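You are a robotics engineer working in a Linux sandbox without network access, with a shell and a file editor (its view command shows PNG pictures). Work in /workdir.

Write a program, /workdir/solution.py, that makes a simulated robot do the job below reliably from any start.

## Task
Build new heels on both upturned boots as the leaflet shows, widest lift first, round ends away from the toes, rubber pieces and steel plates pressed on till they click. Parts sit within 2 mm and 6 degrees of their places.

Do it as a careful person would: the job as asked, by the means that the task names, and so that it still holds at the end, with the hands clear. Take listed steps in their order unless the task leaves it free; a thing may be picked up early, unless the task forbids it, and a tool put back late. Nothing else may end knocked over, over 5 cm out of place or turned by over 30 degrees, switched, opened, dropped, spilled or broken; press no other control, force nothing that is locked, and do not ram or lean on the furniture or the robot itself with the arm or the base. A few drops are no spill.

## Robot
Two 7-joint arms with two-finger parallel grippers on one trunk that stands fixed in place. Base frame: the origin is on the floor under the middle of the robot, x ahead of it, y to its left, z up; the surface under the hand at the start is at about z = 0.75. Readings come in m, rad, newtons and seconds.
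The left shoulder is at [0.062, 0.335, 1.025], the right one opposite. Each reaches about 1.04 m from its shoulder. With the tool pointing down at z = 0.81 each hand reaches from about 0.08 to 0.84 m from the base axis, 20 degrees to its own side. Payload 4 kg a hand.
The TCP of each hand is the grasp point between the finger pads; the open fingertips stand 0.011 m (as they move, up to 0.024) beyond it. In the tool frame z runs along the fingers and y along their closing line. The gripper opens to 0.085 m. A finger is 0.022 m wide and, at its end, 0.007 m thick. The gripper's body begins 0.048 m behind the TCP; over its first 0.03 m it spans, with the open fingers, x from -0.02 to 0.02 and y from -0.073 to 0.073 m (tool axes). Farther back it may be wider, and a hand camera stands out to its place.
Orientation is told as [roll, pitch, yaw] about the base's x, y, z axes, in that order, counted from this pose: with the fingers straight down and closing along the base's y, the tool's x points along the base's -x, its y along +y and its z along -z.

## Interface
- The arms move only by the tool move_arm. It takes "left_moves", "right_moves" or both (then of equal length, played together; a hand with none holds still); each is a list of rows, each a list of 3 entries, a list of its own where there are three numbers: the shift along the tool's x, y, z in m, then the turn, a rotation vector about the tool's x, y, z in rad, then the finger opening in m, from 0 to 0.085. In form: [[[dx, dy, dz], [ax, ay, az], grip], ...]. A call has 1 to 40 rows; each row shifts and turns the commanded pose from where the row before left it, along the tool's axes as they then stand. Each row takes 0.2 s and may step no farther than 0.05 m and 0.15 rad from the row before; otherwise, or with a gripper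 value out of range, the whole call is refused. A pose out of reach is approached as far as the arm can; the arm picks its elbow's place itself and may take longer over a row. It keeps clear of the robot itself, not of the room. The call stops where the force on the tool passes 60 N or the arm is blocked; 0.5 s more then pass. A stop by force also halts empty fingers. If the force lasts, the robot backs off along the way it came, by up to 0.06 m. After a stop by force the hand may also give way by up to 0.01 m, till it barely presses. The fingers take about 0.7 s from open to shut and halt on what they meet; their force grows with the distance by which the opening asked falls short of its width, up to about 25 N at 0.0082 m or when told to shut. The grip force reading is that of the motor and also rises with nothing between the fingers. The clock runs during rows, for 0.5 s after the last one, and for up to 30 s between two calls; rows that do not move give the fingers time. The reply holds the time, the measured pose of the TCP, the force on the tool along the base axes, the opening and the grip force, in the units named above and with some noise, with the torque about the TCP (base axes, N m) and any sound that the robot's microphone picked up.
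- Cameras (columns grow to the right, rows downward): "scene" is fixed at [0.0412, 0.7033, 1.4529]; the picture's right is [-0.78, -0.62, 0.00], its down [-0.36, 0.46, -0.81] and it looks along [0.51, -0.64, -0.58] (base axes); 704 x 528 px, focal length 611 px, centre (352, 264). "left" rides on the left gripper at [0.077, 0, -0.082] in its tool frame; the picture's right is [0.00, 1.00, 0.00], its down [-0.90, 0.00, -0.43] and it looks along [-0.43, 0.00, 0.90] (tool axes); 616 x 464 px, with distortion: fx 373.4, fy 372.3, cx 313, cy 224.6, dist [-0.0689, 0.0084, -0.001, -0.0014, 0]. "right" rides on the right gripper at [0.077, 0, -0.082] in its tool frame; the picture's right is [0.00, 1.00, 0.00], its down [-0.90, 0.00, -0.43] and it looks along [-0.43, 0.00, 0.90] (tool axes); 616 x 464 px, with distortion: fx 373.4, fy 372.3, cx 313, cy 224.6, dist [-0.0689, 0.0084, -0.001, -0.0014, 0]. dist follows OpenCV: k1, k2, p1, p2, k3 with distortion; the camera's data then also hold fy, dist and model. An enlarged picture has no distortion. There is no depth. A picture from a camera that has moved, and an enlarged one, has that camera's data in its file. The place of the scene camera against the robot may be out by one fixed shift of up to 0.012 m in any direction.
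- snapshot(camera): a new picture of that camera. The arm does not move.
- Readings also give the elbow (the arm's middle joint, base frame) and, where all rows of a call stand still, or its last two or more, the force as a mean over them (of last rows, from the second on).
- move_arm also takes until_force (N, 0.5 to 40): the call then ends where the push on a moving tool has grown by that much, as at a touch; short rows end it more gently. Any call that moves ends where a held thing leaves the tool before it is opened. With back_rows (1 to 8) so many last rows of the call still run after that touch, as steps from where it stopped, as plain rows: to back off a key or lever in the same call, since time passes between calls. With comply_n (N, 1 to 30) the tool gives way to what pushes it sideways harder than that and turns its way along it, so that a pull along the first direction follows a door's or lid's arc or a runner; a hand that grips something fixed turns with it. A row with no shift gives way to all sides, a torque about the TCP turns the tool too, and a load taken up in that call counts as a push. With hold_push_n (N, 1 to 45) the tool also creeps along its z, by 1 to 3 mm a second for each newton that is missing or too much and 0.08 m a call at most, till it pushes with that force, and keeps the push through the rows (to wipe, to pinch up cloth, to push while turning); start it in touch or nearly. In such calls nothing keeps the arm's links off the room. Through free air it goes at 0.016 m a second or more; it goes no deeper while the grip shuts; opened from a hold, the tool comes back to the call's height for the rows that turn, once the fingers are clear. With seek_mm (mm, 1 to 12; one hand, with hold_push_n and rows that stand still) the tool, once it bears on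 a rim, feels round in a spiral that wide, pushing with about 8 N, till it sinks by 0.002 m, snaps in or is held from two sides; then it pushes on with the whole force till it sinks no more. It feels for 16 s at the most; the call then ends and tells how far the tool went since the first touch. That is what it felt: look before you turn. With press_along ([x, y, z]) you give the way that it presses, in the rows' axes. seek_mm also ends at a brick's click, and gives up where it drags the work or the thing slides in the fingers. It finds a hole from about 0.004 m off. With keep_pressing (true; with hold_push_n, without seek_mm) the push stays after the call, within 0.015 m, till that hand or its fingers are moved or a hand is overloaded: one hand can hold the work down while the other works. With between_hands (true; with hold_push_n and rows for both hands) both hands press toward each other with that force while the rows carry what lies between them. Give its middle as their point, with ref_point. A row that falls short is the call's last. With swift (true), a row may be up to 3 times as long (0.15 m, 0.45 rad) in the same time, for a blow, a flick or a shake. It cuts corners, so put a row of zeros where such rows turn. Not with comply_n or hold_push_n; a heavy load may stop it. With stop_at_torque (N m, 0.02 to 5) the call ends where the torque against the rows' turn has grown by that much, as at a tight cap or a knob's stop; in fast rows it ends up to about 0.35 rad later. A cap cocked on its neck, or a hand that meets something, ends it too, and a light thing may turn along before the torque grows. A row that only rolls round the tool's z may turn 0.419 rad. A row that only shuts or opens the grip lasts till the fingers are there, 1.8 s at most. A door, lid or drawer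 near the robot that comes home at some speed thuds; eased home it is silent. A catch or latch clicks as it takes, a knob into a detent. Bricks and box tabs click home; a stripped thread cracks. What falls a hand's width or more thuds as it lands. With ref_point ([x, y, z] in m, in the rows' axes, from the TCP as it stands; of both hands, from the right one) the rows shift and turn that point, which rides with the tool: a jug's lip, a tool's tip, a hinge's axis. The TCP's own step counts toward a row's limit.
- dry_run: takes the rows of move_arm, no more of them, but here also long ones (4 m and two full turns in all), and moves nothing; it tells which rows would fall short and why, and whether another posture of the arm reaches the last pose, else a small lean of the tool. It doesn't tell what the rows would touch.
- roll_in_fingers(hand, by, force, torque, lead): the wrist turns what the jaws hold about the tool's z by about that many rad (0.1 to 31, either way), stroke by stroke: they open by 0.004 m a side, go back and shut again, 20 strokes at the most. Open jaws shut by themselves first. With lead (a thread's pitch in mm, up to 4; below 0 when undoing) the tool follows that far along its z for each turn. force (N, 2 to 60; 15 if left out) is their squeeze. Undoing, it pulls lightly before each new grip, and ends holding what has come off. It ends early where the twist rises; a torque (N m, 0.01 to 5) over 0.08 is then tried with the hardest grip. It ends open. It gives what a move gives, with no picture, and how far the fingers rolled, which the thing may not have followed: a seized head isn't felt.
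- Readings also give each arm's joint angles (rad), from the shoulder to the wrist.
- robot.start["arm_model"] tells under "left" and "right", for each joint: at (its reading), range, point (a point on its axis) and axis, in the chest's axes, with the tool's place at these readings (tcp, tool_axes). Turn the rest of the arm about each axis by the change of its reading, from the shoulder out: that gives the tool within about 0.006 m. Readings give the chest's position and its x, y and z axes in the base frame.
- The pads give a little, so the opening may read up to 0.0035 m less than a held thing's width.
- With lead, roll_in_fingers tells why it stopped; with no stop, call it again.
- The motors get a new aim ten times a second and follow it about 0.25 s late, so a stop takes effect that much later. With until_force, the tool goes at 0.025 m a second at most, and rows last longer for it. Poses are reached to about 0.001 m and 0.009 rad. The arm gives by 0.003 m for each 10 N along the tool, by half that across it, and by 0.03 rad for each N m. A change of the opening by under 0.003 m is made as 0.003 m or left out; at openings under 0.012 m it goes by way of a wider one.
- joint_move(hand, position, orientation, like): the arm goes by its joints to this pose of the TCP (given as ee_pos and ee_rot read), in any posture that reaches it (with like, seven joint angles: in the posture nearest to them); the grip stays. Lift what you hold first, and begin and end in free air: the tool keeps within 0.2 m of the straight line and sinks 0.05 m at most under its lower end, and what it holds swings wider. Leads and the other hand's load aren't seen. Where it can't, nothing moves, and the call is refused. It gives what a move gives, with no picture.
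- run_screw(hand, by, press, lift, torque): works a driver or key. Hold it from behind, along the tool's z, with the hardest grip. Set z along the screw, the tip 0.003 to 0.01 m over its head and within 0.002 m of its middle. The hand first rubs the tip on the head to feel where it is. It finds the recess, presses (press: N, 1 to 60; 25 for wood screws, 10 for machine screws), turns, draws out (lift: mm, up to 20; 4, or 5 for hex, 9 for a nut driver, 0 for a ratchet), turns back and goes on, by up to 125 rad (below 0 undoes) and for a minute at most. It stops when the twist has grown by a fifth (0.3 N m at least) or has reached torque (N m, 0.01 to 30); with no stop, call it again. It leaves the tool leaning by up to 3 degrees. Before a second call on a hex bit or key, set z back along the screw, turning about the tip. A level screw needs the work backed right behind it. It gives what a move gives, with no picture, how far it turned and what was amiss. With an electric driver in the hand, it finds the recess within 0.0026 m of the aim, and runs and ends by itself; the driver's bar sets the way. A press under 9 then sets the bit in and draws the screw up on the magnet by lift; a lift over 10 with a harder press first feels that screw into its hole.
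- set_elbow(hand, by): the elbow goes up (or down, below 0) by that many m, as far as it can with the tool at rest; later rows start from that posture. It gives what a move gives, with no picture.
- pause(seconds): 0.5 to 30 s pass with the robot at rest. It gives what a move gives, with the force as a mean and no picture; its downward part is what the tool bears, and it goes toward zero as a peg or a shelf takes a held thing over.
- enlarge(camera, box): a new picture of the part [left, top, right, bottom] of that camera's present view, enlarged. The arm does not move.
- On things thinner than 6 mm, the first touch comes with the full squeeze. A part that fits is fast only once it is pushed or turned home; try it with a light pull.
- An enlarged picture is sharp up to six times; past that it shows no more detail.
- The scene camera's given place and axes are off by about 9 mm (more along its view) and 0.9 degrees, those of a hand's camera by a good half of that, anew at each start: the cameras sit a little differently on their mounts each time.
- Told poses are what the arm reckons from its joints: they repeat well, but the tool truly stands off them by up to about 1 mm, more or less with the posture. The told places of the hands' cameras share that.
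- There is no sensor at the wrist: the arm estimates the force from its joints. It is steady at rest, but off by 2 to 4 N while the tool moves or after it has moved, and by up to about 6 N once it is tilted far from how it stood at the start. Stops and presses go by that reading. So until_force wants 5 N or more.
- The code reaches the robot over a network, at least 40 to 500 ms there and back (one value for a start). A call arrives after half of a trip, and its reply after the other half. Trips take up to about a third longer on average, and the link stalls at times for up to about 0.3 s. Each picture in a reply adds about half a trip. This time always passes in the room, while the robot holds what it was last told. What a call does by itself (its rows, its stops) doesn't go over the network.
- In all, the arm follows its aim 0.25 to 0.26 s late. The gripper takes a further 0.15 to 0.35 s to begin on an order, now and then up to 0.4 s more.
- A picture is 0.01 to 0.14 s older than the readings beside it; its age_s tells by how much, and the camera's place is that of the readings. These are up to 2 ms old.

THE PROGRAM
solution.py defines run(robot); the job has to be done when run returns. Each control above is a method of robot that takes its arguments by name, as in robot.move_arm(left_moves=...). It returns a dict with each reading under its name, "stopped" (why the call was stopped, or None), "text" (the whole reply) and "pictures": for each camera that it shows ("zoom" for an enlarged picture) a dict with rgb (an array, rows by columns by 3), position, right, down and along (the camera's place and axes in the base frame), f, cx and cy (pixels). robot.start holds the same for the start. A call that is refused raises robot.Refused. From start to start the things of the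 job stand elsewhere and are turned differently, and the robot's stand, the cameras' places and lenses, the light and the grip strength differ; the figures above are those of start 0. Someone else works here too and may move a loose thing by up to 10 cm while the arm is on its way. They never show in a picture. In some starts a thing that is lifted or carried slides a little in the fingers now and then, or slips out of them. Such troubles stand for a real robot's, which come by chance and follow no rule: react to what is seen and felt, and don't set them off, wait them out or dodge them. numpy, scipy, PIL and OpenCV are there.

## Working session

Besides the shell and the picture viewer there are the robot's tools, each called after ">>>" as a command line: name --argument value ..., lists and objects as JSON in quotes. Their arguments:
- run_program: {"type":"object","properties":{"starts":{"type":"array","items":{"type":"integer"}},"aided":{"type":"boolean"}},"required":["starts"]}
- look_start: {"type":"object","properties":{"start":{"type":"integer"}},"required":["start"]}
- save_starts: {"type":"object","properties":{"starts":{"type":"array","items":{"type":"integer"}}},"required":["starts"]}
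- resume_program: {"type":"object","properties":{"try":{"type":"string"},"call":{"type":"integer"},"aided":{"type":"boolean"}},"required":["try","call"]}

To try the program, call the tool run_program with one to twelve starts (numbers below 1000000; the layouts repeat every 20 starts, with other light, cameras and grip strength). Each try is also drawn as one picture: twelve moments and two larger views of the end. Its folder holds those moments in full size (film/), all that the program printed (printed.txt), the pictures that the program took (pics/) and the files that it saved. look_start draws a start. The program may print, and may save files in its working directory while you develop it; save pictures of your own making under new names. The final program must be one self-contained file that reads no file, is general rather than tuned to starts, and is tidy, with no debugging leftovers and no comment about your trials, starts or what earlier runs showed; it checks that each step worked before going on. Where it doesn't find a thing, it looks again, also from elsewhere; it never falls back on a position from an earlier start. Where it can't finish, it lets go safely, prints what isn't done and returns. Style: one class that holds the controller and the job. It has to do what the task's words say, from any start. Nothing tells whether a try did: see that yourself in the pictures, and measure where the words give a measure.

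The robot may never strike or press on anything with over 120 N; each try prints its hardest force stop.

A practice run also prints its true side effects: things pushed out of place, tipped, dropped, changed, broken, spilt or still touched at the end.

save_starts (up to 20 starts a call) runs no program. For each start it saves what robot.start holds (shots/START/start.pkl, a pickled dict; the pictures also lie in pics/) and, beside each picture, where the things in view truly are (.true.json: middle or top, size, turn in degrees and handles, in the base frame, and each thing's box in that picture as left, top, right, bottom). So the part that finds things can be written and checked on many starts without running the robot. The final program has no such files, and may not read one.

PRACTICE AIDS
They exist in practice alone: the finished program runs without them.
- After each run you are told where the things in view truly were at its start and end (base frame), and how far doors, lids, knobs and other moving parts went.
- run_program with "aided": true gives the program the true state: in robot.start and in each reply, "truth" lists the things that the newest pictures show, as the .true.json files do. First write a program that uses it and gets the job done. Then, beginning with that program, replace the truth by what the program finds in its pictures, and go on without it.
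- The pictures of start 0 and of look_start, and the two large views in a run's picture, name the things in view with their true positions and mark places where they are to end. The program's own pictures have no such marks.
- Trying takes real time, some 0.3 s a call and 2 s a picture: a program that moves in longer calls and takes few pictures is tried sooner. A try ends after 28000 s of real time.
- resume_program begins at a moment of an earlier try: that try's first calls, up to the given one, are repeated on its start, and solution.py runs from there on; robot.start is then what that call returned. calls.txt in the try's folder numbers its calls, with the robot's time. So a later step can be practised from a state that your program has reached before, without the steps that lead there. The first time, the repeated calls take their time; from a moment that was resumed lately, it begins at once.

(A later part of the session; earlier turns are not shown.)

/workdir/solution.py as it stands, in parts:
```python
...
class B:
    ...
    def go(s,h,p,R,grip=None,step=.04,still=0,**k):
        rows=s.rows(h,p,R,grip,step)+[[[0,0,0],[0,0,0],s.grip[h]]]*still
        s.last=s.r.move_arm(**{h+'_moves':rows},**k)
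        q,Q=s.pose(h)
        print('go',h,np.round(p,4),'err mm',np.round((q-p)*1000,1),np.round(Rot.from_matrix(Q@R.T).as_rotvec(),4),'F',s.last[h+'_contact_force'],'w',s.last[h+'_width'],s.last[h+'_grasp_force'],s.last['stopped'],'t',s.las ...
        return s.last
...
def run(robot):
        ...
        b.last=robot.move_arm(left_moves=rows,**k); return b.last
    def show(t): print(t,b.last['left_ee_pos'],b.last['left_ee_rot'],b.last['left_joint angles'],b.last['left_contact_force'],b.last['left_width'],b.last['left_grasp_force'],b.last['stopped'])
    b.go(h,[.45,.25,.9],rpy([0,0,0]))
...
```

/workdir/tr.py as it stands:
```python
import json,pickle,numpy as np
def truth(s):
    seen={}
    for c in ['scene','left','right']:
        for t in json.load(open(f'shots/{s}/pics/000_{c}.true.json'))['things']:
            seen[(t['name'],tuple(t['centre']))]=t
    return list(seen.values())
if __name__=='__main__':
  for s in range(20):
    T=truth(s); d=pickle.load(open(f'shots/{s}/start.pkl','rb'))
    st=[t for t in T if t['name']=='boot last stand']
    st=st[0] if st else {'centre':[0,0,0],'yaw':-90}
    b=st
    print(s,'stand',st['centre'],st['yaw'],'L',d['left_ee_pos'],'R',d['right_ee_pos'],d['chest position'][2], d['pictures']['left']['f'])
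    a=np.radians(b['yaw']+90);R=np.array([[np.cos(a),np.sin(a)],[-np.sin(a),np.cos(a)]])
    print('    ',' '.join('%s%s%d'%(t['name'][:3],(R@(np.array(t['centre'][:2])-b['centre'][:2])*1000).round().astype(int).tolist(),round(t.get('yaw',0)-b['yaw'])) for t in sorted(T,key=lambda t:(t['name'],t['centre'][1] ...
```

```bash
cd /workdir; cat > core.py <<'E'
"""Builds new heels on two upturned boots: three lifts, a rubber piece and a steel plate on each.

Poses are 4 x 4 matrices in the base frame. Every layer of a heel has its origin on its top face, on the axis of
the rear peg, with x toward the toes and z up, so a layer's place is the seat's pose raised by the stack's height.
"""
from types import SimpleNamespace

import cv2
import numpy as np
from scipy.ndimage import map_coordinates
from scipy.optimize import least_squares
from scipy.spatial.transform import Rotation

SIDE = {"left": 1, "right": -1}
TOOL_DOWN = np.diag([-1.0, 1.0, -1.0, 1.0])
OPEN = 0.085
PEG_HEIGHT = 0.024
PIN_LENGTH = 0.005
PART_LEVEL = 0.019          # underside of a part on its block, over the bench
SEAT_LEVEL = 0.173          # top of a heel seat, over the bench
BENCH = 0.75


def frame(shift=(0, 0, 0), turn=(0, 0, 0)):
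    """The pose with this position and this rotation vector."""
    pose = np.eye(4)
    pose[:3, :3] = Rotation.from_rotvec(turn).as_matrix()
    pose[:3, 3] = shift
    return pose


def apply(pose, points):
    return np.asarray(points) @ pose[:3, :3].T + pose[:3, 3]


def between(first, second):
    """The second pose in the frame of the first."""
    return np.linalg.inv(first) @ second


def turn_of(pose):
    return Rotation.from_matrix(pose[:3, :3]).as_rotvec()


def yaw_of(pose):
    return np.arctan2(pose[1, 0], pose[0, 0])


def level(pose):
    return frame(pose[:3, 3], (0, 0, yaw_of(pose)))


def wrap(angle):
    return (angle + np.pi) % (2 * np.pi) - np.pi


def shape(name, radius, front, thick, holes, colour, spread):
    """A flat piece with a round rear and a straight front; colour is relative to the mat (see colour_features)."""
    centre = -0.00045
    half, sides = (np.pi / 2, 14) if front > 0 else (np.arccos((centre - front) / radius), 10)
    angles = np.linspace(-half, half, sides + 1)
    outline = np.c_[centre - radius * np.cos(angles), -radius * np.sin(angles)]
    if front > 0:
        outline = np.r_[outline, [[front, -radius], [front, radius]]]
    points, normals = [], []
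    for a, b in zip(outline, np.roll(outline, -1, axis=0)):
        length = np.linalg.norm(b - a)
        count = int(round(length / 0.002))
        for share in (np.arange(count) + 0.5) / count:
            points.append(a + share * (b - a))
            normals.append(np.array([b[1] - a[1], a[0] - b[0]]) / length)
    rim = len(points)
    for x, y, r in holes:
        for angle in np.arange(12) * np.pi / 6:
            out = np.array([np.cos(angle), np.sin(angle)])
            points.append((x, y) + r * out)
            normals.append(-out)
    flat = np.zeros(len(points))
    low, high = outline.min(axis=0), outline.max(axis=0)
    return SimpleNamespace(name=name, outline=outline, thick=thick, low=low, high=high, size=high - low,
                           middle=np.r_[(low + high) / 2, 0], points=np.c_[points, flat], normals=np.c_[normals, flat],
                           is_rim=np.arange(len(points)) < rim, colour=np.array(colour), spread=np.array(spread))


PEG_HOLES = [(0, 0, 0.003), (0.022, 0, 0.003)]
PIN_HOLES = [(-0.0145, 0.012, 0.002), (-0.0145, -0.012, 0.002)]
SEAT = shape("heel seat", 0.031, 0.034, 0.002, [], (-0.05, 0.41, -0.25), (0.3, 0.09, 0.11))
WIDE = shape("wide lift", 0.0295, 0.034, 0.006, PEG_HOLES, (-0.5, 0.58, -0.2), (0.35, 0.11, 0.11))
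MEDIUM = shape("medium lift", 0.028, 0.034, 0.006, PEG_HOLES, (0.37, 0.26, -0.1), (0.3, 0.11, 0.16))
NARROW = shape("narrow lift", 0.0265, 0.034, 0.006, PEG_HOLES, (-0.19, 0.65, -0.56), (0.35, 0.16, 0.14))
RUBBER = shape("rubber piece", 0.026, 0.034, 0.008, PEG_HOLES + PIN_HOLES, (-1.05, 0.19, 0.1), (0.45, 0.12, 0.12))
PLATE = shape("steel plate", 0.0238, -0.006, 0.0035, [], (0.2, 0.19, 0.11), (0.6, 0.09, 0.11))
LAYERS = [WIDE, MEDIUM, NARROW, RUBBER, PLATE]


class Trouble(Exception):
    """A step did not work."""


class Cobbler:
    def __init__(self, robot):
        self.robot = robot
        self.state = robot.start
        self.grip = {hand: OPEN for hand in SIDE}
        self.mount = {hand: between(self.tool(hand), self.camera_pose(robot.start["pictures"][hand])) for hand in SIDE}
        self.calibrated = set()
        self.mat = {}
        self.held = {}
        self.seat = {}
        self.place = {}
        self.done = {hand: 0 for hand in SIDE}

    # Moving

    def tool(self, hand):
        pose = frame(self.state[hand + "_ee_pos"])
        pose[:3, :3] = Rotation.from_euler("xyz", self.state[hand + "_ee_rot"]).as_matrix()
        return pose @ TOOL_DOWN

    def width(self, hand):
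        return self.state[hand + "_width"]

    @staticmethod
    def tip(width):
        """How far the fingertips stand beyond the TCP at this opening: they swing on a link."""
        return 0.011 - 0.044 + np.sqrt(0.0575 ** 2 - (0.037 - (OPEN - width) / 2) ** 2)

    def send(self, hand, steps, **options):
        """Runs rows, each given as a pose in the frame of the row before."""
        rows = [[step[:3, 3].tolist(), turn_of(step).tolist(), float(self.grip[hand])] for step in steps]
        for first in range(0, len(rows), 40):
            self.state = self.robot.move_arm(**{hand + "_moves": rows[first:first + 40]}, **options)
            if self.state["stopped"]:
                break
        return self.state["stopped"]

    def move(self, hand, *targets, step=0.04, rest=1, **options):
        """Goes through the poses on straight lines and tells why it was stopped, if it was."""
        pose, steps = self.tool(hand), []
        for target in targets:
            start = pose
            shift = target[:3, 3] - start[:3, 3]
            turn = turn_of(between(start, target))
            count = int(np.ceil(max(np.linalg.norm(shift) / step, np.linalg.norm(turn) / 0.14, 1e-3)))
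            for share in np.arange(1, count + 1) / count:
                following = frame(shift * share) @ start @ frame(turn=turn * share)
                steps.append(between(pose, following))
                pose = following
        return self.send(hand, steps + [np.eye(4)] * rest, **options)

    def go(self, hand, *targets, **options):
        """A move through free air that has to arrive."""
        stopped = self.move(hand, *targets, **options)
        if stopped:
            raise Trouble(f"the {hand} hand was stopped on its way: {stopped}")
        error = between(targets[-1], self.tool(hand))
        if np.linalg.norm(error[:3, 3]) > 0.02 or np.linalg.norm(turn_of(error)) > 0.08:
            raise Trouble(f"the {hand} hand did not reach its aim")

    def settle(self, hand, target, points, within, tries=6):
        """Corrects the pose until these points (tool frame) lie this near to where the target puts them."""
        for _ in range(tries):
            pose = self.tool(hand)
            error = apply(pose, points) - apply(target, points)
            if np.linalg.norm(error[:, :2], axis=1).max() < within and abs(error[:, 2].mean()) < 0.0006:
                return
            step = between(pose, target)
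            self.send(hand, [frame(0.7 * step[:3, 3], 0.5 * turn_of(step)), np.eye(4)])

    def rise(self, hand, by):
        return self.move(hand, frame((0, 0, by)) @ self.tool(hand), step=0.025)

    def set_grip(self, hand, width):
        self.grip[hand] = float(np.clip(width, 0, OPEN))
        self.send(hand, [np.eye(4)])

    def wrist_after(self, hand, pose, swing=None):
        """The last joint's angle once the tool has swung about the vertical to this pose, and that swing."""
        model = self.robot.start["arm_model"][hand]
        sense = -np.sign(np.dot(model["axis"][-1], model["tool_axes"][2]))
        if swing is None:
            swing = wrap(yaw_of(pose) - yaw_of(self.tool(hand)))
        angle = self.state[hand + "_joint angles"][-1]
        if abs(angle + sense * swing) > np.pi:
            swing -= np.sign(swing) * 2 * np.pi
        return angle + sense * swing, swing

    def travel(self, hand, target, over=None):
        """Goes to a pose: up to a safe height, across while turning the way that the wrist allows, then down."""
        start = self.tool(hand)
        height = max(start[2, 3], target[2, 3], self.safe_height(start, target) if over is None else over)
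        up, above = (frame((0, 0, height - pose[2, 3])) @ pose for pose in (start, target))
        swing = self.wrist_after(hand, target)[1]
        way = [up]
        if abs(swing) > 2:
            for share in (1 / 3, 2 / 3):
                position = up[:3, 3] + share * (above[:3, 3] - up[:3, 3])
                way.append(frame(position, (0, 0, yaw_of(up @ TOOL_DOWN) + share * swing)) @ TOOL_DOWN)
        self.go(hand, *way, above, target)

    def safe_height(self, start, target):
        """The height of the TCP at which a hand passes from one pose to the other."""
        way = np.linspace(start[:3, 3], target[:3, 3], 12)
        for seat in self.seat.values():
            local = apply(np.linalg.inv(seat), way)
            if np.any((abs(local[:, 1]) < 0.16) & (local[:, 0] > -0.15)):
                return seat[2, 3] + 0.075
        return BENCH + (0.11 if self.seat else 0.26)

    # Seeing

    @staticmethod
    def camera_pose(picture):
        pose = frame(picture["position"])
        pose[:3, :3] = Rotation.from_matrix(np.array([picture[k] for k in ("right", "down", "along")]).T).as_matrix()
        return pose

    def view(self, hand, picture):
        rgb = np.asarray(picture["rgb"], np.float32)
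        view = SimpleNamespace(hand=hand, rgb=rgb, soft=cv2.GaussianBlur(rgb, (0, 0), 0.7), tool=self.tool(hand),
                               focal=np.array([picture["f"], picture.get("fy", picture["f"])]),
                               centre=np.array([picture["cx"], picture["cy"]]), dist=picture.get("dist", [0] * 5),
                               width=self.width(hand), held=self.held.get(hand))
        if hand not in self.mat:
            pixels = rgb[::4, ::4].reshape(-1, 3)
            red, green, blue = pixels.T
            mat = pixels[(green > 1.08 * red) & (green < 1.45 * red) & (green > 0.97 * blue) & (green > 60)]
            if len(mat) > 0.05 * len(pixels):
                self.mat[hand] = np.median(mat, axis=0)
        return view

    def look(self, hand):
        return self.view(hand, self.robot.snapshot(camera=hand)["pictures"][hand])

    def viewpoint(self, hand, point, distance, yaw, tilt=0.0):
        """The tool pose whose camera looks at the point from this distance."""
        pose = frame(turn=(0, 0, yaw)) @ frame(turn=(0, tilt, 0)) @ TOOL_DOWN
        return frame(point - apply(pose @ self.mount[hand], (0, 0, distance))) @ pose

    def project(self, view, points, mount=None):
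        camera = view.tool @ (self.mount[view.hand] if mount is None else mount)
        local = (points - camera[:3, 3]) @ camera[:3, :3]
        x, y = np.clip(local[:, :2] / np.maximum(local[:, 2:], 1e-3), -1.5, 1.5).T
        k1, k2, p1, p2, k3 = view.dist
        r2 = x * x + y * y
        gain = 1 + r2 * (k1 + r2 * (k2 + r2 * k3))
        return view.centre + view.focal * np.c_[x * gain + 2 * p1 * x * y + p2 * (r2 + 2 * x * x),
                                                y * gain + 2 * p2 * x * y + p1 * (r2 + 2 * y * y)]

    def visible(self, view, points, in_hand=False):
        """Which points lie in the picture and are not behind the fingers or what these hold."""
        pixels = self.project(view, points)
        seen = np.all((pixels > 4) & (pixels < np.array(view.rgb.shape[1::-1]) - 5), axis=1)
        if in_hand:
            return seen
        half, tip = view.width / 2, self.tip(view.width)
        margin = 0.001 if view.hand in self.calibrated else 0.006
        finger = [((-0.011, half, tip - 0.04), (0.011, half + 0.008, tip)),
                  ((-0.008, half, tip - 0.04), (0.008, half + 0.015, tip - 0.005)),
                  ((-0.02, half, tip - 0.08), (0.02, half + 0.04, tip - 0.036))]
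        boxes = [(view.tool, np.array(box) * (1, side, 1)) for box in finger for side in (1, -1)]
        if view.held:
            piece, pose = view.held
            boxes.append((view.tool @ pose, np.array([[*piece.low, -piece.thick], [*piece.high, 0]])))
        eye = (view.tool @ self.mount[view.hand])[:3, 3]
        for pose, box in boxes:
            inverse = np.linalg.inv(pose)
            origin = apply(inverse, eye)
            rays = apply(inverse, points) - origin + 1e-9
            near, far = (box.min(axis=0) - margin - origin) / rays, (box.max(axis=0) + margin - origin) / rays
            seen &= np.minimum(near, far).max(axis=1) > np.minimum(np.maximum(near, far).min(axis=1), 1)
        return seen

    def colour_features(self, hand, rgb):
        """Brightness, redness and blueness as logarithms, relative to the mat as this camera shows it."""
        logs = np.log((rgb + 2) / self.mat.get(hand, np.array([122.0, 143.0, 130.0])))
        return np.stack([logs.mean(axis=-1), logs[..., 0] - logs[..., 1], logs[..., 2] - logs[..., 1]], axis=-1)

    def likeness(self, hand, piece, rgb):
        distance = (((self.colour_features(hand, rgb) - piece.colour) / piece.spread) ** 2).sum(axis=-1)
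        return np.exp(-0.25 * distance)

    def candidates(self, view, piece, around, reach, swing, count, in_hand=False):
        """Slides the piece's outline over the picture, flattened onto the plane of a pose; gives the best poses."""
        pitch = 0.0005 if reach < 0.02 else 0.001
        border = int(np.linalg.norm(piece.size) / 2 / pitch) + 4
        half = int(reach / pitch) + border
        plane = around @ frame(piece.middle)
        ticks = np.arange(-half, half + 1) * pitch
        grid = apply(plane, np.stack([*np.meshgrid(ticks, ticks), np.zeros((len(ticks),) * 2)], axis=-1).reshape(-1, 3))
        pixels = self.project(view, grid).reshape(len(ticks), -1, 2).astype(np.float32)
        flat = cv2.remap(view.soft, pixels, None, cv2.INTER_LINEAR, borderMode=cv2.BORDER_REPLICATE)
        coarse = grid.reshape(len(ticks), -1, 3)[::3, ::3]
        seen = self.visible(view, coarse.reshape(-1, 3), in_hand).reshape(coarse.shape[:2])
        seen = seen.repeat(3, axis=0).repeat(3, axis=1)[:len(ticks), :len(ticks)]
        dy, dx = np.gradient(np.log(flat + 15), pitch / 0.001, axis=(0, 1))
        strength = (dx * dx + dy * dy).sum(axis=2) + 0.1 ** 2
        edges = np.dstack([(dx * dx - dy * dy).sum(axis=2) / strength, 2 * (dx * dy).sum(axis=2) / strength])
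        field = np.dstack([cv2.GaussianBlur(edges, (0, 0), 0.0006 / pitch), self.likeness(view.hand, piece, flat) - 0.3])
        field = (field * seen[..., None]).astype(np.float32)
        yaws = np.arange(-swing, swing + 1e-6, np.radians(2 if swing < 0.3 else 5))
        scores = []
        for yaw in yaws:
            turn = frame(turn=(0, 0, yaw))
            kernel = np.zeros((2 * border + 1, 2 * border + 1, 3), np.float32)
            columns, rows = np.round(apply(turn, piece.points - piece.middle)[:, :2] / pitch + border).astype(int).T
            angles = 2 * (np.arctan2(piece.normals[:, 1], piece.normals[:, 0]) + yaw)
            kernel[rows, columns, :2] = np.c_[np.cos(angles), np.sin(angles)] / len(angles)
            corners = (piece.outline - piece.middle[:2]) @ turn[:2, :2].T / pitch + border
            inside = cv2.fillConvexPoly(np.zeros(kernel.shape[:2], np.float32), np.round(corners).astype(np.int32), 1)
            kernel[..., 2] = inside / inside.sum()
            scores.append(cv2.matchTemplate(field, kernel, cv2.TM_CCORR))
        best, which = np.max(scores, axis=0), np.argmax(scores, axis=0)
        found = []
        while len(found) < count and best.max() > 0.3:
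            row, column = np.unravel_index(best.argmax(), best.shape)
            shift = (ticks[column + border], ticks[row + border], 0)
            found.append(plane @ frame(shift, (0, 0, yaws[which[row, column]])) @ frame(-piece.middle))
            cv2.circle(best, (int(column), int(row)), int(piece.size.min() / 2 / pitch), 0, -1)
        return found

    def match_edges(self, view, piece, pose, reach, in_hand):
        """Finds, across each visible point of the piece's edges, the nearest clear edge of the picture."""
        eye = apply(np.linalg.inv(pose), (view.tool @ self.mount[view.hand])[:3, 3])
        toward = eye - piece.points
        scale = view.focal[0] / np.linalg.norm(eye - piece.middle)
        wall = piece.is_rim * piece.thick * scale * (toward * piece.normals).sum(axis=1) / np.linalg.norm(toward, axis=1)
        tops, bottoms = (wall < 0.3) | (wall > 4), wall >= 0.3
        index = np.r_[np.flatnonzero(tops), np.flatnonzero(bottoms)]
        points = np.r_[piece.points[tops], piece.points[bottoms] - (0, 0, piece.thick)]
        seen = self.visible(view, apply(pose, points), in_hand)
        index, points = index[seen], points[seen]
        if len(index) < 12:
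            return None
        normals = piece.normals[index]
        pixels = self.project(view, apply(pose, points))
        along = self.project(view, apply(pose, points + 1e-4 * np.cross((0, 0, 1), normals))) - pixels
        along /= np.linalg.norm(along, axis=1, keepdims=True)
        across = along[:, ::-1] * (-1, 1)
        span = max(reach * scale, 1.5)
        offsets = np.arange(-np.ceil(span) - 1.5, np.ceil(span) + 1.6, 0.5)
        sideways = np.array([-1.0, 0.0, 1.0])[:, None] * np.where(piece.is_rim[index], 1.5, 0.7)
        samples = (pixels + sideways[..., None] * along)[:, :, None] + offsets[:, None] * across[:, None]
        profile = np.stack([map_coordinates(view.soft[..., k], [samples[..., 1], samples[..., 0]], order=1,
                                            mode="nearest").mean(axis=0) for k in range(3)], axis=-1)
        slope = np.linalg.norm(profile[:, 4:] - profile[:, :-4], axis=-1)
        before, middle, after = slope[:, :-2], slope[:, 1:-1], slope[:, 2:]
        score = (middle >= before) * (middle > after) * (middle > 5) * middle / (middle + 20)
        score *= np.exp(-0.5 * (offsets[3:-3] / span) ** 2)
        pick = np.arange(len(index)), score.argmax(axis=1)
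        bend = np.minimum(before[pick] - 2 * middle[pick] + after[pick], -1e-6)
        offset = offsets[3:-3][pick[1]] + 0.25 * np.clip((before[pick] - after[pick]) / bend, -1, 1)
        return SimpleNamespace(view=view, points=points, index=index, across=across, scale=scale,
                               pixels=pixels + offset[:, None] * across, offset=offset,
                               weight=(score[pick] > 0) * middle[pick] / (middle[pick] + 20))

    def misfit(self, match, pose, mount=None):
        return ((self.project(match.view, apply(pose, match.points), mount) - match.pixels) * match.across).sum(axis=1)

    def fit(self, views, piece, guess, lean=0.005, height=0.01, reach=0.002, in_hand=False):
        """Refines a pose on the edges in the views; lean and height tell how far these may differ from the guess."""
        prior = 1 / np.array([0.05, 0.05, height, lean, lean, 1, 0.3])
        change = np.zeros(7)

        def pose_of(values):
            return guess @ frame(piece.middle + values[:3], values[3:6]) @ frame(-piece.middle)

        def errors(values):
            return np.concatenate([self.misfit(match, pose_of(values)) + values[6] for match in matches])

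        for span in np.geomspace(reach, 0.0005, 4):
            matches = [m for m in (self.match_edges(v, piece, pose_of(change), span, in_hand) for v in views) if m]
            if not matches:
                return None
            weight = np.concatenate([match.weight for match in matches])
            soft = np.concatenate([np.full(len(m.weight), max(0.4 * span * m.scale, 0.4)) for m in matches])
            for _ in range(4):
                error = errors(change)
                jacobian = np.array([(errors(change + 1e-6 * axis) - error) / 1e-6 for axis in np.eye(7)]).T
                weighted = jacobian.T * (weight / (1 + (error / soft) ** 2) ** 2)
                change -= np.linalg.solve(weighted @ jacobian + np.diag(prior ** 2), weighted @ error + prior ** 2 * change)
        pose = pose_of(change)
        seen, hit = np.zeros((2, len(matches), len(piece.points)), bool)
        for k, match in enumerate(matches):
            close = abs(self.misfit(match, pose) + change[6]) < max(0.0003 * match.scale, 0.7)
            match.weight = match.weight * close
            seen[k, match.index] = True
            hit[k, match.index[match.weight > 0]] = True
        face = apply(pose, piece.middle + np.r_[0.7 * (piece.points - piece.middle)[piece.is_rim]])
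        pixels = self.project(matches[0].view, face[self.visible(matches[0].view, face, in_hand)]).astype(int)
        colour = np.median(matches[0].view.soft[pixels[:, 1], pixels[:, 0]], axis=0) if len(pixels) else np.zeros(3)
        return SimpleNamespace(piece=piece, pose=pose, matches=matches, seen=seen.any(axis=0).mean(),
                               quality=hit.sum() / seen.sum(), likeness=self.likeness(views[0].hand, piece, colour))

    def find(self, view, piece, around, reach, swing=np.pi, count=1, in_hand=False, **freedom):
        """All sound fits of the piece near a pose, the best first."""
        guesses = self.candidates(view, piece, around, reach, swing, count + 1, in_hand)
        fits = [self.fit([view], piece, guess, in_hand=in_hand, **freedom) for guess in guesses]
        sound = [f for f in fits if f and f.seen > 0.6 and f.quality > 0.75 and f.likeness > 0.25]
        return sorted(sound, key=lambda f: -f.quality * f.seen)[:count]

    # Finding the work

    def resting(self, piece, x, y):
        """The level pose, with its middle at x and y, at the height where the piece is first looked for."""
        z = BENCH + (SEAT_LEVEL if piece is SEAT else PART_LEVEL + piece.thick)
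        return frame((x, y, z)) @ frame(-piece.middle)

    def survey(self):
        """Finds both heel seats and two of each part, and gives each hand those on its side."""
        found = {piece.name: [] for piece in [SEAT] + LAYERS}

        def note(view):
            camera = view.tool @ self.mount[view.hand]
            for piece in [SEAT] + LAYERS:
                known = found[piece.name]
                if len(known) >= 2:
                    continue
                drop = camera[2, 3] - self.resting(piece, 0, 0)[2, 3]
                x, y, _ = camera[:3, 3] - camera[:3, 2] * drop / camera[2, 2]
                for fit in self.find(view, piece, self.resting(piece, x, y), 0.8 * drop, count=2, height=0.008):
                    if all(np.linalg.norm(apply(fit.pose, piece.middle) - apply(pose, piece.middle)) > 0.045 for pose in known):
                        known.append(level(fit.pose))
            return all(len(known) >= 2 for known in found.values())

        complete = [note(self.view(hand, self.robot.start["pictures"][hand])) for hand in SIDE][-1]
        for x, y in [(0.45, 0.2), (0.55, 0.2), (0.35, 0.2), (0.45, 0.35), (0.55, 0.35), (0.35, 0.35)]:
            for hand, side in SIDE.items():
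                if not complete:
                    self.travel(hand, frame((x, side * y, BENCH + 0.4)) @ TOOL_DOWN)
                    complete = note(self.look(hand))
        for piece in [SEAT] + LAYERS:
            if len(found[piece.name]) < 2:
                raise Trouble(f"only {len(found[piece.name])} {piece.name} found")
            poses = sorted(found[piece.name][:2], key=lambda pose: -pose[1, 3])
            for hand, pose in zip(SIDE, poses):
                self.place[hand, piece.name] = pose
        self.seat = {hand: self.place.pop((hand, SEAT.name)) for hand in SIDE}

    def calibrate(self, hand):
        """Finds how the camera really sits on the hand, from views of the lying parts from several sides."""
        pieces = LAYERS[:4]
        middle = np.mean([apply(self.place[hand, p.name], p.middle) for p in pieces], axis=0)
        sightings = []
        for yaw, tilt, distance in [(0, 0.4, 0.31), (0.25, -0.2, 0.34), (0.5, 0.2, 0.31), (1, -0.2, 0.34), (1, 0.35, 0.31)]:
            self.travel(hand, self.viewpoint(hand, middle, distance, SIDE[hand] * yaw * np.pi, tilt))
            view = self.look(hand)
            for k, piece in enumerate(pieces):
                for fit in self.find(view, piece, self.place[hand, piece.name], 0.035, 0.35, lean=0.02):
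                    sightings.append((k, fit.matches[0]))

        def unpack(values):
            mount = self.mount[hand] @ frame(values[:3], values[3:6])
            return mount, [self.place[hand, p.name] @ frame(v[:3], (0, 0, v[3]))
                           for p, v in zip(pieces, values[6:].reshape(-1, 4))]

        def errors(values, chosen):
            mount, poses = unpack(values)
            return [self.misfit(match, poses[k], mount) * np.sqrt(match.weight) for k, match in chosen]

        values = np.zeros(6 + 4 * len(pieces))
        while True:
            if len({id(match.view) for _, match in sightings}) < 5 or len(sightings) < 9:
                raise Trouble(f"the {hand} camera could not be calibrated")
            values = least_squares(lambda v: np.concatenate(errors(v, sightings) + [10 * v]), values,
                                   loss="soft_l1", f_scale=0.5, x_scale=0.001).x
            spread = [np.sqrt(np.mean(error ** 2)) for error in errors(values, sightings)]
            if max(spread) < 0.7:
                break
            sightings.pop(int(np.argmax(spread)))
        self.note("calibrated", hand, values[:6] * 1000, len(sightings), spread)
        self.mount[hand], poses = unpack(values)
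        self.calibrated.add(hand)
        for piece, pose in zip(pieces, poses):
            self.place[hand, piece.name] = pose

    def measure_seat(self, hand):
        """Measures the heel seat from straight above and at a slant."""
        seat, views = self.seat[hand], []
        for tilt, distance in [(0.43, 0.2), (0, 0.19)]:
            self.travel(hand, self.viewpoint(hand, apply(seat, SEAT.middle), distance, yaw_of(seat) + np.pi, tilt))
            views.append(self.look(hand))
            fits = self.find(views[-1], SEAT, seat, 0.04, 0.35, lean=0.02)
            if not fits:
                raise Trouble(f"the {hand} heel seat is not in sight")
            seat = fits[0].pose
            self.note("seat view", hand, fits[0])
        fit = self.fit(views, SEAT, level(seat), lean=0.02)
        self.note("seat", hand, fit)
        self.seat[hand] = level(fit.pose)

    def note(self, *things):
        pass

    # Building

    def goal(self, hand, piece):
        stack = LAYERS[:[p.name for p in LAYERS].index(piece.name) + 1]
        return self.seat[hand] @ frame((0, 0, sum(layer.thick for layer in stack)))

    def grasp(self, hand, piece, pose):
        """The tool pose that takes the piece by its edges, the fingertips just short of its underside."""
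        if piece is PLATE:
            point, yaws, width = piece.middle, (np.pi / 2, -np.pi / 2), piece.size[0]
        else:
            point, yaws, width = np.array([0.011, 0, 0]), (0, np.pi), piece.size[1]
        point = point + (0, 0, self.tip(width) - piece.thick + 0.0007)
        options = [pose @ frame(point, (0, 0, yaw)) @ TOOL_DOWN for yaw in yaws]
        return min(options, key=lambda option: abs(self.wrist_after(hand, option)[0] + 0.5)), width

    def pick(self, hand, piece):
        pose = self.place[hand, piece.name]
        target, width = self.grasp(hand, piece, pose)
        self.grip[hand] = width + 0.02
        self.travel(hand, frame((0, 0, 0.06)) @ target)
        fit = self.find(self.look(hand), piece, pose, 0.03, 0.35)[0]
        self.note("above", hand, fit)
        pose = level(fit.pose)
        target, width = self.grasp(hand, piece, pose)
        self.go(hand, frame((0, 0, 0.02)) @ target, target, step=0.02)
        self.settle(hand, target, [(0, 0, 0.02)], 0.001)
        fit = self.find(self.look(hand), piece, pose, 0.01, 0.1)[0]
        self.note("before grip", hand, fit)
        self.set_grip(hand, 0)
        self.note("gripped", self.width(hand), self.state[hand + "_grasp_force"])
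        self.held[hand] = piece, between(self.tool(hand), level(fit.pose))
        self.note("expected", between(frame() @ TOOL_DOWN, self.held[hand][1]))
        self.rise(hand, 0.03)
        self.check_held(hand, self.look(hand))

    def check_held(self, hand, view):
        piece, pose = self.held[hand]
        fit = self.find(view, piece, view.tool @ pose, 0.008, 0.1, in_hand=True, lean=0.05, height=0.003)[0]
        self.held[hand] = piece, between(view.tool, fit.pose)
        self.note("held", hand, fit, between(TOOL_DOWN, self.held[hand][1]))

    def put_on(self, hand, piece):
        goal = self.goal(hand, piece)
        clear = PIN_LENGTH if piece is PLATE else self.seat[hand][2, 3] + PEG_HEIGHT + piece.thick - goal[2, 3]

        def carrying(height):
            return frame((0, 0, height)) @ goal @ np.linalg.inv(self.held[hand][1])

        self.travel(hand, carrying(clear + 0.03) @ frame((-0.05, 0, 0)))
        view = self.look(hand)
        self.check_held(hand, view)
        below = ([SEAT] + LAYERS)[self.done[hand]]
        for fit in self.find(view, below, goal @ frame((0, 0, -piece.thick)), 0.01, 0.1, height=0.001):
            self.note("below", hand, fit, between(self.seat[hand], fit.pose))
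        self.go(hand, carrying(clear + 0.02), carrying(clear + 0.004), step=0.02)
        self.check_held(hand, self.look(hand))
        holes = [(x, y, -piece.thick) for x, y, _ in (PIN_HOLES if piece is PLATE else PEG_HOLES)]
        self.settle(hand, carrying(clear + 0.003), apply(self.held[hand][1], holes), 0.0005)
        self.note("aimed", between(goal, self.tool(hand) @ self.held[hand][1]))
        self.move(hand, carrying(-0.006), step=0.002, rest=0, until_force=10)
        self.note("lowered", between(goal, self.tool(hand) @ self.held[hand][1]), self.state[hand + "_contact_force"], self.state["stopped"])
        if piece in (RUBBER, PLATE):
            for _ in range(14):
                self.send(hand, [frame((0, 0, 0.001)), np.eye(4), np.eye(4)])
                self.note("push", between(goal, self.tool(hand) @ self.held[hand][1]), self.state[hand + "_contact_force"], self.width(hand))
                if "click" in self.state["text"]:
                    self.note(self.state["text"].splitlines()[-4:], list(self.state))
                    break
            self.send(hand, [frame((0, 0, -0.0003 * self.state[hand + "_contact_force"][2]))])
        self.check_held(hand, self.look(hand))
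        self.set_grip(hand, self.width(hand) + 0.012)
        del self.held[hand]
        self.rise(hand, 0.05)
        for fit in self.find(self.look(hand), piece, goal, 0.01, 0.1):
            self.note("result", hand, fit, between(goal, fit.pose))

    def park(self, hand):
        x, y, z = apply(self.seat[hand], (-0.08, SIDE[hand] * 0.25, 0.12))
        self.travel(hand, frame((x, y, z), (0, 0, yaw_of(self.tool(hand) @ TOOL_DOWN))) @ TOOL_DOWN)

    def run(self):
        self.survey()
        for hand in SIDE:
            self.park(hand)
        for hand in SIDE:
            self.calibrate(hand)
            self.measure_seat(hand)
            self.park(hand)
        for piece in LAYERS:
            for hand in SIDE:
                self.pick(hand, piece)
                self.put_on(hand, piece)
                self.done[hand] += 1
                self.park(hand)


def run(robot):
    Cobbler(robot).run()
E
cat > devtail.py <<'E'


import pickle as _pk
def _fmt(t):
    if isinstance(t, SimpleNamespace) and hasattr(t, 'quality'):
        return '%s q%.2f s%.2f c%.2f %s' % (t.piece.name, t.quality, t.seen, t.likeness, _fmt(t.pose))
    if isinstance(t, np.ndarray) and t.shape == (4, 4):
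        return '<%.1f %.1f %.1f | %.1f %.1f %.1f>' % (*(t[:3, 3] * 1000), *np.degrees(Rotation.from_matrix(t[:3, :3]).as_euler('xyz')))
    if isinstance(t, (np.ndarray, list)) and len(t) and not isinstance(t[0], str):
        return '[' + ' '.join('%.2f' % x for x in np.ravel(t)) + ']'
    if isinstance(t, float): return '%.4f' % t
    return str(t)[:300]
class _Log:
    def __init__(s, robot):
        s._r = robot; s.start = robot.start; s.Refused = robot.Refused; s.n = 0
        s.f = open('log.pkl', 'wb'); _pk.dump(('start', {}, dict(robot.start)), s.f)
    def __getattr__(s, k):
        def call(**a):
            r = getattr(s._r, k)(**a); s.n += 1
            _pk.dump((k, a, dict(r)), s.f); s.f.flush()
            return r
        return call
class Dev(Cobbler):
    def note(self, *things):
        print('#%d' % self.robot.n, *[_fmt(t) for t in things], file=_out, flush=True)
def run(robot):
    global _out
    _out = open('notes.txt', 'w')
    Dev(_Log(robot)).run()
E
cat > mk.sh <<'E'
#!/bin/bash
cd /workdir; cat core.py devtail.py $1 > solution.py; python3 -m py_compile solution.py
E
chmod +x mk.sh; ./mk.sh
cat > t_survey.py <<'E'
import pickle,time,sys
exec(open('solution.py').read())
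from tr import truth
class Stop(Exception): pass
for s in range(20):
    d=pickle.load(open(f'shots/{s}/start.pkl','rb')); T=truth(s)
    c=Cobbler(SimpleNamespace(start=d)); t0=time.time(); o=[]
    for hand in SIDE:
        view=c.view(hand,d['pictures'][hand]); camera=view.tool@c.mount[hand]
        for piece in [SEAT]+LAYERS:
            drop = camera[2, 3] - c.resting(piece, 0, 0)[2, 3]
            x, y, _ = camera[:3, 3] - camera[:3, 2] * drop / camera[2, 2]
            for f in c.find(view, piece, c.resting(piece, x, y), 0.8 * drop, count=2, height=0.008):
                m=apply(f.pose,piece.middle)
                if piece is SEAT:
                    st=np.array([t for t in T if t['name']=='boot last stand'][0]['centre']); P=[st+[-.095,k*.0615,.07] for k in(1,-1)]
                else: P=[np.array(t['centre']) for t in T if t['name'][:4]==piece.name[:4]]
                e=[np.linalg.norm(m-p) for p in P]; k=np.argmin(e)
                o.append('%s%s:%d/%.0f/%d'%(piece.name[0],'LR'[int(P[k][1]<max(p[1] for p in P))],e[k]*1000,np.degrees(yaw_of(f.pose)),f.quality*100))
        o.append('|')
    print(s,'%.0fs'%(time.time()-t0),' '.join(o))
E
python3 t_survey.py
```

```text
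Still running in the background as job /tmp/bash_jobs.1000/8a66b2ac3ee5 (pid 1353).
```

```bash
cd /workdir; cat /tmp/bash_jobs.1000/8a66b2ac3ee5/stdout; top -bn1 | head -10
```

```text
top - 23:45:13 up 38 min,  0 users,  load average: 1.27, 1.00, 0.56
Tasks: 83 total, 2 running, 81 sleep, 0 d-sleep, 0 stopped, 0 zombie
%Cpu(s): 21.4 us, 28.6 sy,  0.0 ni, 47.6 id,  2.4 wa,  0.0 hi,  0.0 si,  0.0 st 
MiB Mem :   3984.7 total,   3082.3 free,    821.2 used,    299.3 buff/cache     
MiB Swap:      0.0 total,      0.0 free,      0.0 used.   3163.6 avail Mem 

  PID USER      PR  NI    VIRT    RES    SHR S  %CPU  %MEM     TIME+ COMMAND
 1363 agent     20   0  991560 536820  56636 R  99.3  13.2  10:23.56 python3.13
    1 root      10 -10   65296  13148   9956 S   0.0   0.3   0:05.28 process_a+
    2 root      20   0       0      0      0 S   0.0   0.0   0:00.00 kthreadd
```

```bash
cd /workdir; kill -- -$(cat /tmp/bash_jobs.1000/8a66b2ac3ee5/pid); python3 - <<'E'
s=open('core.py').read()
s=s.replace("pitch = 0.0005 if reach < 0.02 else 0.001","pitch = 0.0007 if reach < 0.02 else 0.001 if reach < 0.05 else 0.002")
s=s.replace("cv2.GaussianBlur(edges, (0, 0), 0.0006 / pitch)","cv2.GaussianBlur(edges, (0, 0), 0.7)")
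s=s.replace("dy, dx = np.gradient(np.log(flat + 15), pitch / 0.001, axis=(0, 1))","dy, dx = np.gradient(np.log(flat + 15), axis=(0, 1))")
s=s.replace("np.radians(2 if swing < 0.3 else 5)","np.radians(3 if swing < 0.3 else 6)")
open('core.py','w').write(s)
E
./mk.sh; sed -i 's/for s in range(20):/for s in range(int(sys.argv[1]),int(sys.argv[2])):/' t_survey.py; python3 -m cProfile -s tottime t_survey.py 0 1 | head -22 | cut -c1-200
```

```text
0 12s hL:9/-1/98 wL:8/6/100 wR:7/-6/96 mL:9/-0/98 nL:9/-6/100 rL:10/-0/100 sL:13/1/100 | hR:7/-0/97 wR:8/-6/100 mR:8/0/88 nR:6/6/100 rR:8/0/91 sR:5/-1/100 |
         1015224 function calls (998428 primitive calls) in 12.379 seconds

   Ordered by: internal time

   ncalls  tottime  percall  cumtime  percall filename:lineno(function)
      732   10.270    0.014   10.270    0.014 {matchTemplate}
      192    0.352    0.002    0.352    0.002 {method 'argmax' of 'numpy.ndarray' objects}
    11712    0.350    0.000    0.350    0.000 {method 'reduce' of 'numpy.ufunc' objects}
     5172    0.218    0.000    0.299    0.000 <string>:240(project)
    10446    0.074    0.000    0.099    0.000 <string>:24(frame)
     8317    0.072    0.000    0.073    0.000 <string>:32(apply)
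       12    0.065    0.005   11.357    0.946 <string>:283(candidates)
     6257    0.063    0.000    0.086    0.000 _index_tricks_impl.py:344(__getitem__)
    91/88    0.057    0.001    0.060    0.001 {built-in method _imp.create_dynamic}
      432    0.046    0.000    0.046    0.000 {built-in method scipy.ndimage._nd_image.geometric_transform}
      192    0.042    0.000    0.188    0.001 <string>:250(visible)
      505    0.029    0.000    0.029    0.000 {built-in method marshal.loads}
      144    0.029    0.000    0.180    0.001 <string>:322(match_edges)
     1001    0.029    0.000    0.029    0.000 {method 'read' of '_io.BufferedReader' objects}
       48    0.027    0.001    0.094    0.002 <string>:279(likeness)
       25    0.025    0.001    0.376    0.015 fromnumeric.py:41(_wrapit)
```

```bash
cd /workdir; python3 t_survey.py 1 20
```

```text
1 11s wL:7/6/87 mL:6/-0/96 nL:8/-6/97 rL:8/-0/97 sL:9/-1/100 | hR:9/-0/77 wR:14/-6/97 mR:14/-0/88 nR:12/5/99 rR:14/-0/98 sR:14/-1/90 |
2 12s hL:7/-0/81 wL:4/6/92 mL:2/-0/91 nL:5/-6/93 rL:3/-0/96 sL:2/-0/100 | wR:9/-7/98 wL:11/6/92 mR:9/-1/91 nR:10/6/100 nL:11/-6/80 rR:10/-1/87 sR:14/-0/100 |
3 13s hL:9/0/97 wR:8/-6/100 wL:9/6/100 mL:8/-0/92 nL:9/-6/82 rL:8/-0/96 | hR:1/-0/94 hR:33/180/75 wL:5/6/100 wR:3/-6/94 mR:5/-0/92 nR:6/6/79 rR:3/0/97 sR:5/-1/100 |
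4 11s nL:10/-6/82 rL:13/0/90 sL:9/1/100 | hR:7/0/94 wR:5/-6/99 mR:6/0/90 nR:5/6/98 rR:5/0/92 sR:3/-0/100 |
5 11s wL:1/6/96 wR:4/-5/90 mL:2/-0/92 nL:1/-6/100 nR:4/7/81 rL:2/0/98 sL:3/0/100 | wR:2/-6/98 mR:2/-0/93 nR:2/6/98 rR:3/-0/86 sR:1/0/90 |
6 11s wL:8/7/96 mL:7/0/92 nL:7/-6/97 rL:7/-0/95 sL:5/1/100 | hR:26/-180/82 hR:8/-0/81 wR:7/-6/97 wL:5/6/97 mR:6/-0/92 nR:5/6/96 nL:1/-6/87 rR:7/0/100 sR:6/-0/100 |
7 12s hL:9/-0/100 hR:11/0/83 wL:11/6/98 mL:10/-0/93 nL:10/-6/100 rL:10/-0/93 sL:10/-0/100 | hR:5/0/100 hL:4/0/89 nR:5/6/100 rR:5/0/94 sR:4/0/94 |
8 12s hR:15/-1/94 wL:9/5/99 wR:15/-7/94 mL:8/-1/94 nL:9/-7/93 rL:7/-1/92 sL:8/-1/100 | hL:11/2/97 hR:9/-0/83 wR:8/-6/96 wL:8/6/90 nR:7/6/80 rR:9/0/89 |
9 11s wL:7/6/90 mL:7/0/100 nL:6/-6/90 rL:8/0/92 sL:7/0/100 | hR:5/1/97 wR:5/-6/100 mR:6/-0/91 nR:3/6/97 rR:7/0/95 sR:4/-0/100 |
10 12s hL:7/-0/82 wL:3/6/100 mL:3/0/100 nL:2/-6/100 rL:7/0/97 sL:5/0/96 | hR:6/-1/76 wR:10/-6/100 nR:9/6/100 rR:11/-0/100 sR:7/-0/96 |
11 11s hL:9/-1/91 wL:9/5/100 mL:8/-1/97 nL:10/-6/97 rL:9/-0/91 sL:10/-0/100 | hR:11/-0/98 wR:11/-6/100 mR:8/-0/91 nR:9/6/96 rR:9/0/100 sR:7/0/100 sR:7/0/100 |
12 13s wR:5/-7/96 wL:4/6/96 mL:4/-0/92 nL:4/-6/96 rL:3/-0/97 sL:5/-0/75 | hR:7/1/95 wR:4/-6/100 wL:7/7/94 mR:6/0/91 nR:6/7/94 rR:5/0/96 sR:2/0/100 |
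13 12s hL:8/-2/100 wL:5/6/92 mL:4/-0/92 nL:5/-6/94 rL:5/-1/97 sL:5/0/98 | wR:10/-6/99 mR:10/0/96 nR:8/6/99 rR:11/0/97 sR:8/2/96 |
14 11s hL:11/-2/81 wL:10/6/96 mL:9/0/90 nL:10/-6/92 rL:9/0/96 sL:4/-0/100 | hR:6/0/90 wR:3/-6/100 mR:4/-0/96 nR:3/6/90 rR:4/-0/98 sR:4/-0/98 |
15 11s wL:5/6/100 mL:6/-0/91 nL:6/-6/76 rL:6/-0/100 | wR:8/-7/96 mR:8/-1/88 nR:9/7/96 rR:9/-0/95 sR:12/0/100 |
16 12s hL:9/0/98 wL:12/6/99 wR:11/-7/87 mL:11/-0/92 nL:12/-7/96 rL:12/-0/88 sL:14/0/98 | hR:3/-0/99 hL:4/0/89 wR:3/-7/91 nR:5/6/93 nL:6/-7/88 rR:4/-1/96 sR:6/0/94 |
17 13s hL:2/-0/99 hR:2/0/80 wL:0/6/99 mL:1/0/97 nL:0/-6/100 rL:2/0/92 sL:3/0/96 | hL:11/1/90 nR:12/6/100 rR:11/0/92 sR:9/0/94 |
18 13s hL:12/-0/93 hR:13/-0/78 wL:9/6/96 wR:13/-5/92 mL:8/0/92 nL:9/-6/92 rL:9/0/96 sL:7/0/100 | hR:8/-0/99 hL:7/-0/78 wR:8/-6/91 mR:7/-0/83 nR:7/6/90 rR:7/-0/87 sR:6/1/100 |
19 11s hL:2/-1/86 wL:2/6/93 mL:1/-0/91 nL:2/-6/96 rL:1/0/94 sL:1/-0/96 | hR:7/0/95 wR:6/-6/94 nR:6/6/96 rR:4/0/90 sR:2/-0/88 |
```

>>> run_program --starts '[0]' --aided true

```text
start 0: the program crashed; ended at 144 s after 84 calls; force stops 0; side effects: hl middle0 is still touched; picture: runs/007_start0/film.png
truly, at the start (base frame, m): wide heel lift middle [0.348, 0.2, 0.772], turned -84.0 degrees; medium heel lift middle [0.349, 0.295, 0.772], turned -90.0 degrees; narrow heel lift middle [0.45, 0.2, 0.772], turned -96.0 degrees; wide heel lift middle [0.348, -0.17, 0.772], turned -96.0 degrees; medium heel lift middle [0.349, -0.265, 0.772], turned -90.0 degrees; narrow heel lift middle [0.449, -0.17, 0.772], turned -84.0 degrees; rubber top piece middle [0.45, 0.295, 0.773], turned -90.0 degrees; steel heel plate middle [0.546, 0.247, 0.768], turned -90.0 degrees; rubber top piece middle [0.45,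 -0.265, 0.773], turned -90.0 degrees; steel heel plate middle [0.546, -0.217, 0.768], turned -90.0 degrees; boot last stand middle [0.562, 0.015, 0.853], turned -90.0 degrees; heeling board middle [0.495, 0.015, 0.759], turned -90.0 degrees
truly, at the end (base frame, m): wide heel lift middle [0.468, 0.077, 0.926], turned -90.0 degrees; medium heel lift middle [0.419, 0.077, 0.978], turned -90.0 degrees; narrow heel lift middle [0.45, 0.2, 0.772], turned -96.0 degrees; wide heel lift middle [0.468, -0.047, 0.926], turned -90.0 degrees; medium heel lift middle [0.349, -0.265, 0.772], turned -90.0 degrees; narrow heel lift middle [0.449, -0.17, 0.772], turned -84.0 degrees; rubber top piece middle [0.45, 0.295, 0.773], turned -90.0 degrees; steel heel plate middle [0.546, 0.247, 0.768], turned -90.0 degrees; rubber top piece middle [0.45, -0.265, 0.773], turned -90.0 degrees; boot last stand middle [0.562, 0.015, 0.853], turned -90.0 degrees; heeling board middle [0.495, 0.015, 0.759], turned -90.0 degrees; beige rag middle [0.442, -0.469, 0.767], its own corners [[0.453, -0.475, 0.753], [0.525, -0.516, 0.753], [0.374, -0.572, 0.757], [0.37, -0.429, 0.753]], 38% lying open; black-bristled shoe brush middle [0.581, -0.431, 0.768], turned -108.0 degrees; brass wire brush middle [0.572, -0.601, 0.76], turned -83.0 degrees; black polish lid middle [0.61, 0.41, 0.764], turned -80.0 degrees; boot heel leaflet middle [0.838, 0.185, 0.883], turned -89.0 degrees
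Traceback (most recent call last):
  File "solution.py", line 622, in run
    Dev(_Log(robot)).run()
    ~~~~~~~~~~~~~~~~~~~~^^
  File "solution.py", line 587, in run
    self.put_on(hand, piece)
    ~~~~~~~~~~~^^^^^^^^^^^^^
  File "solution.py", line 546, in put_on
    self.check_held(hand, view)
    ~~~~~~~~~~~~~~~^^^^^^^^^^^^
  File "solution.py", line 533, in check_held
    fit = self.find(view, piece, view.tool @ pose, 0.008, 0.1, in_hand=True, lean=0.05, height=0.003)[0]
          ~~~~~~~~~~~~~~~~~~~~~~~~~~~~~~~~~~~~~~~~~~~~~~~~~~~~~~~~~~~~~~~~~~~~~~~~~~~~~~~~~~~~~~~~~~~^^^
IndexError: list index out of range
```

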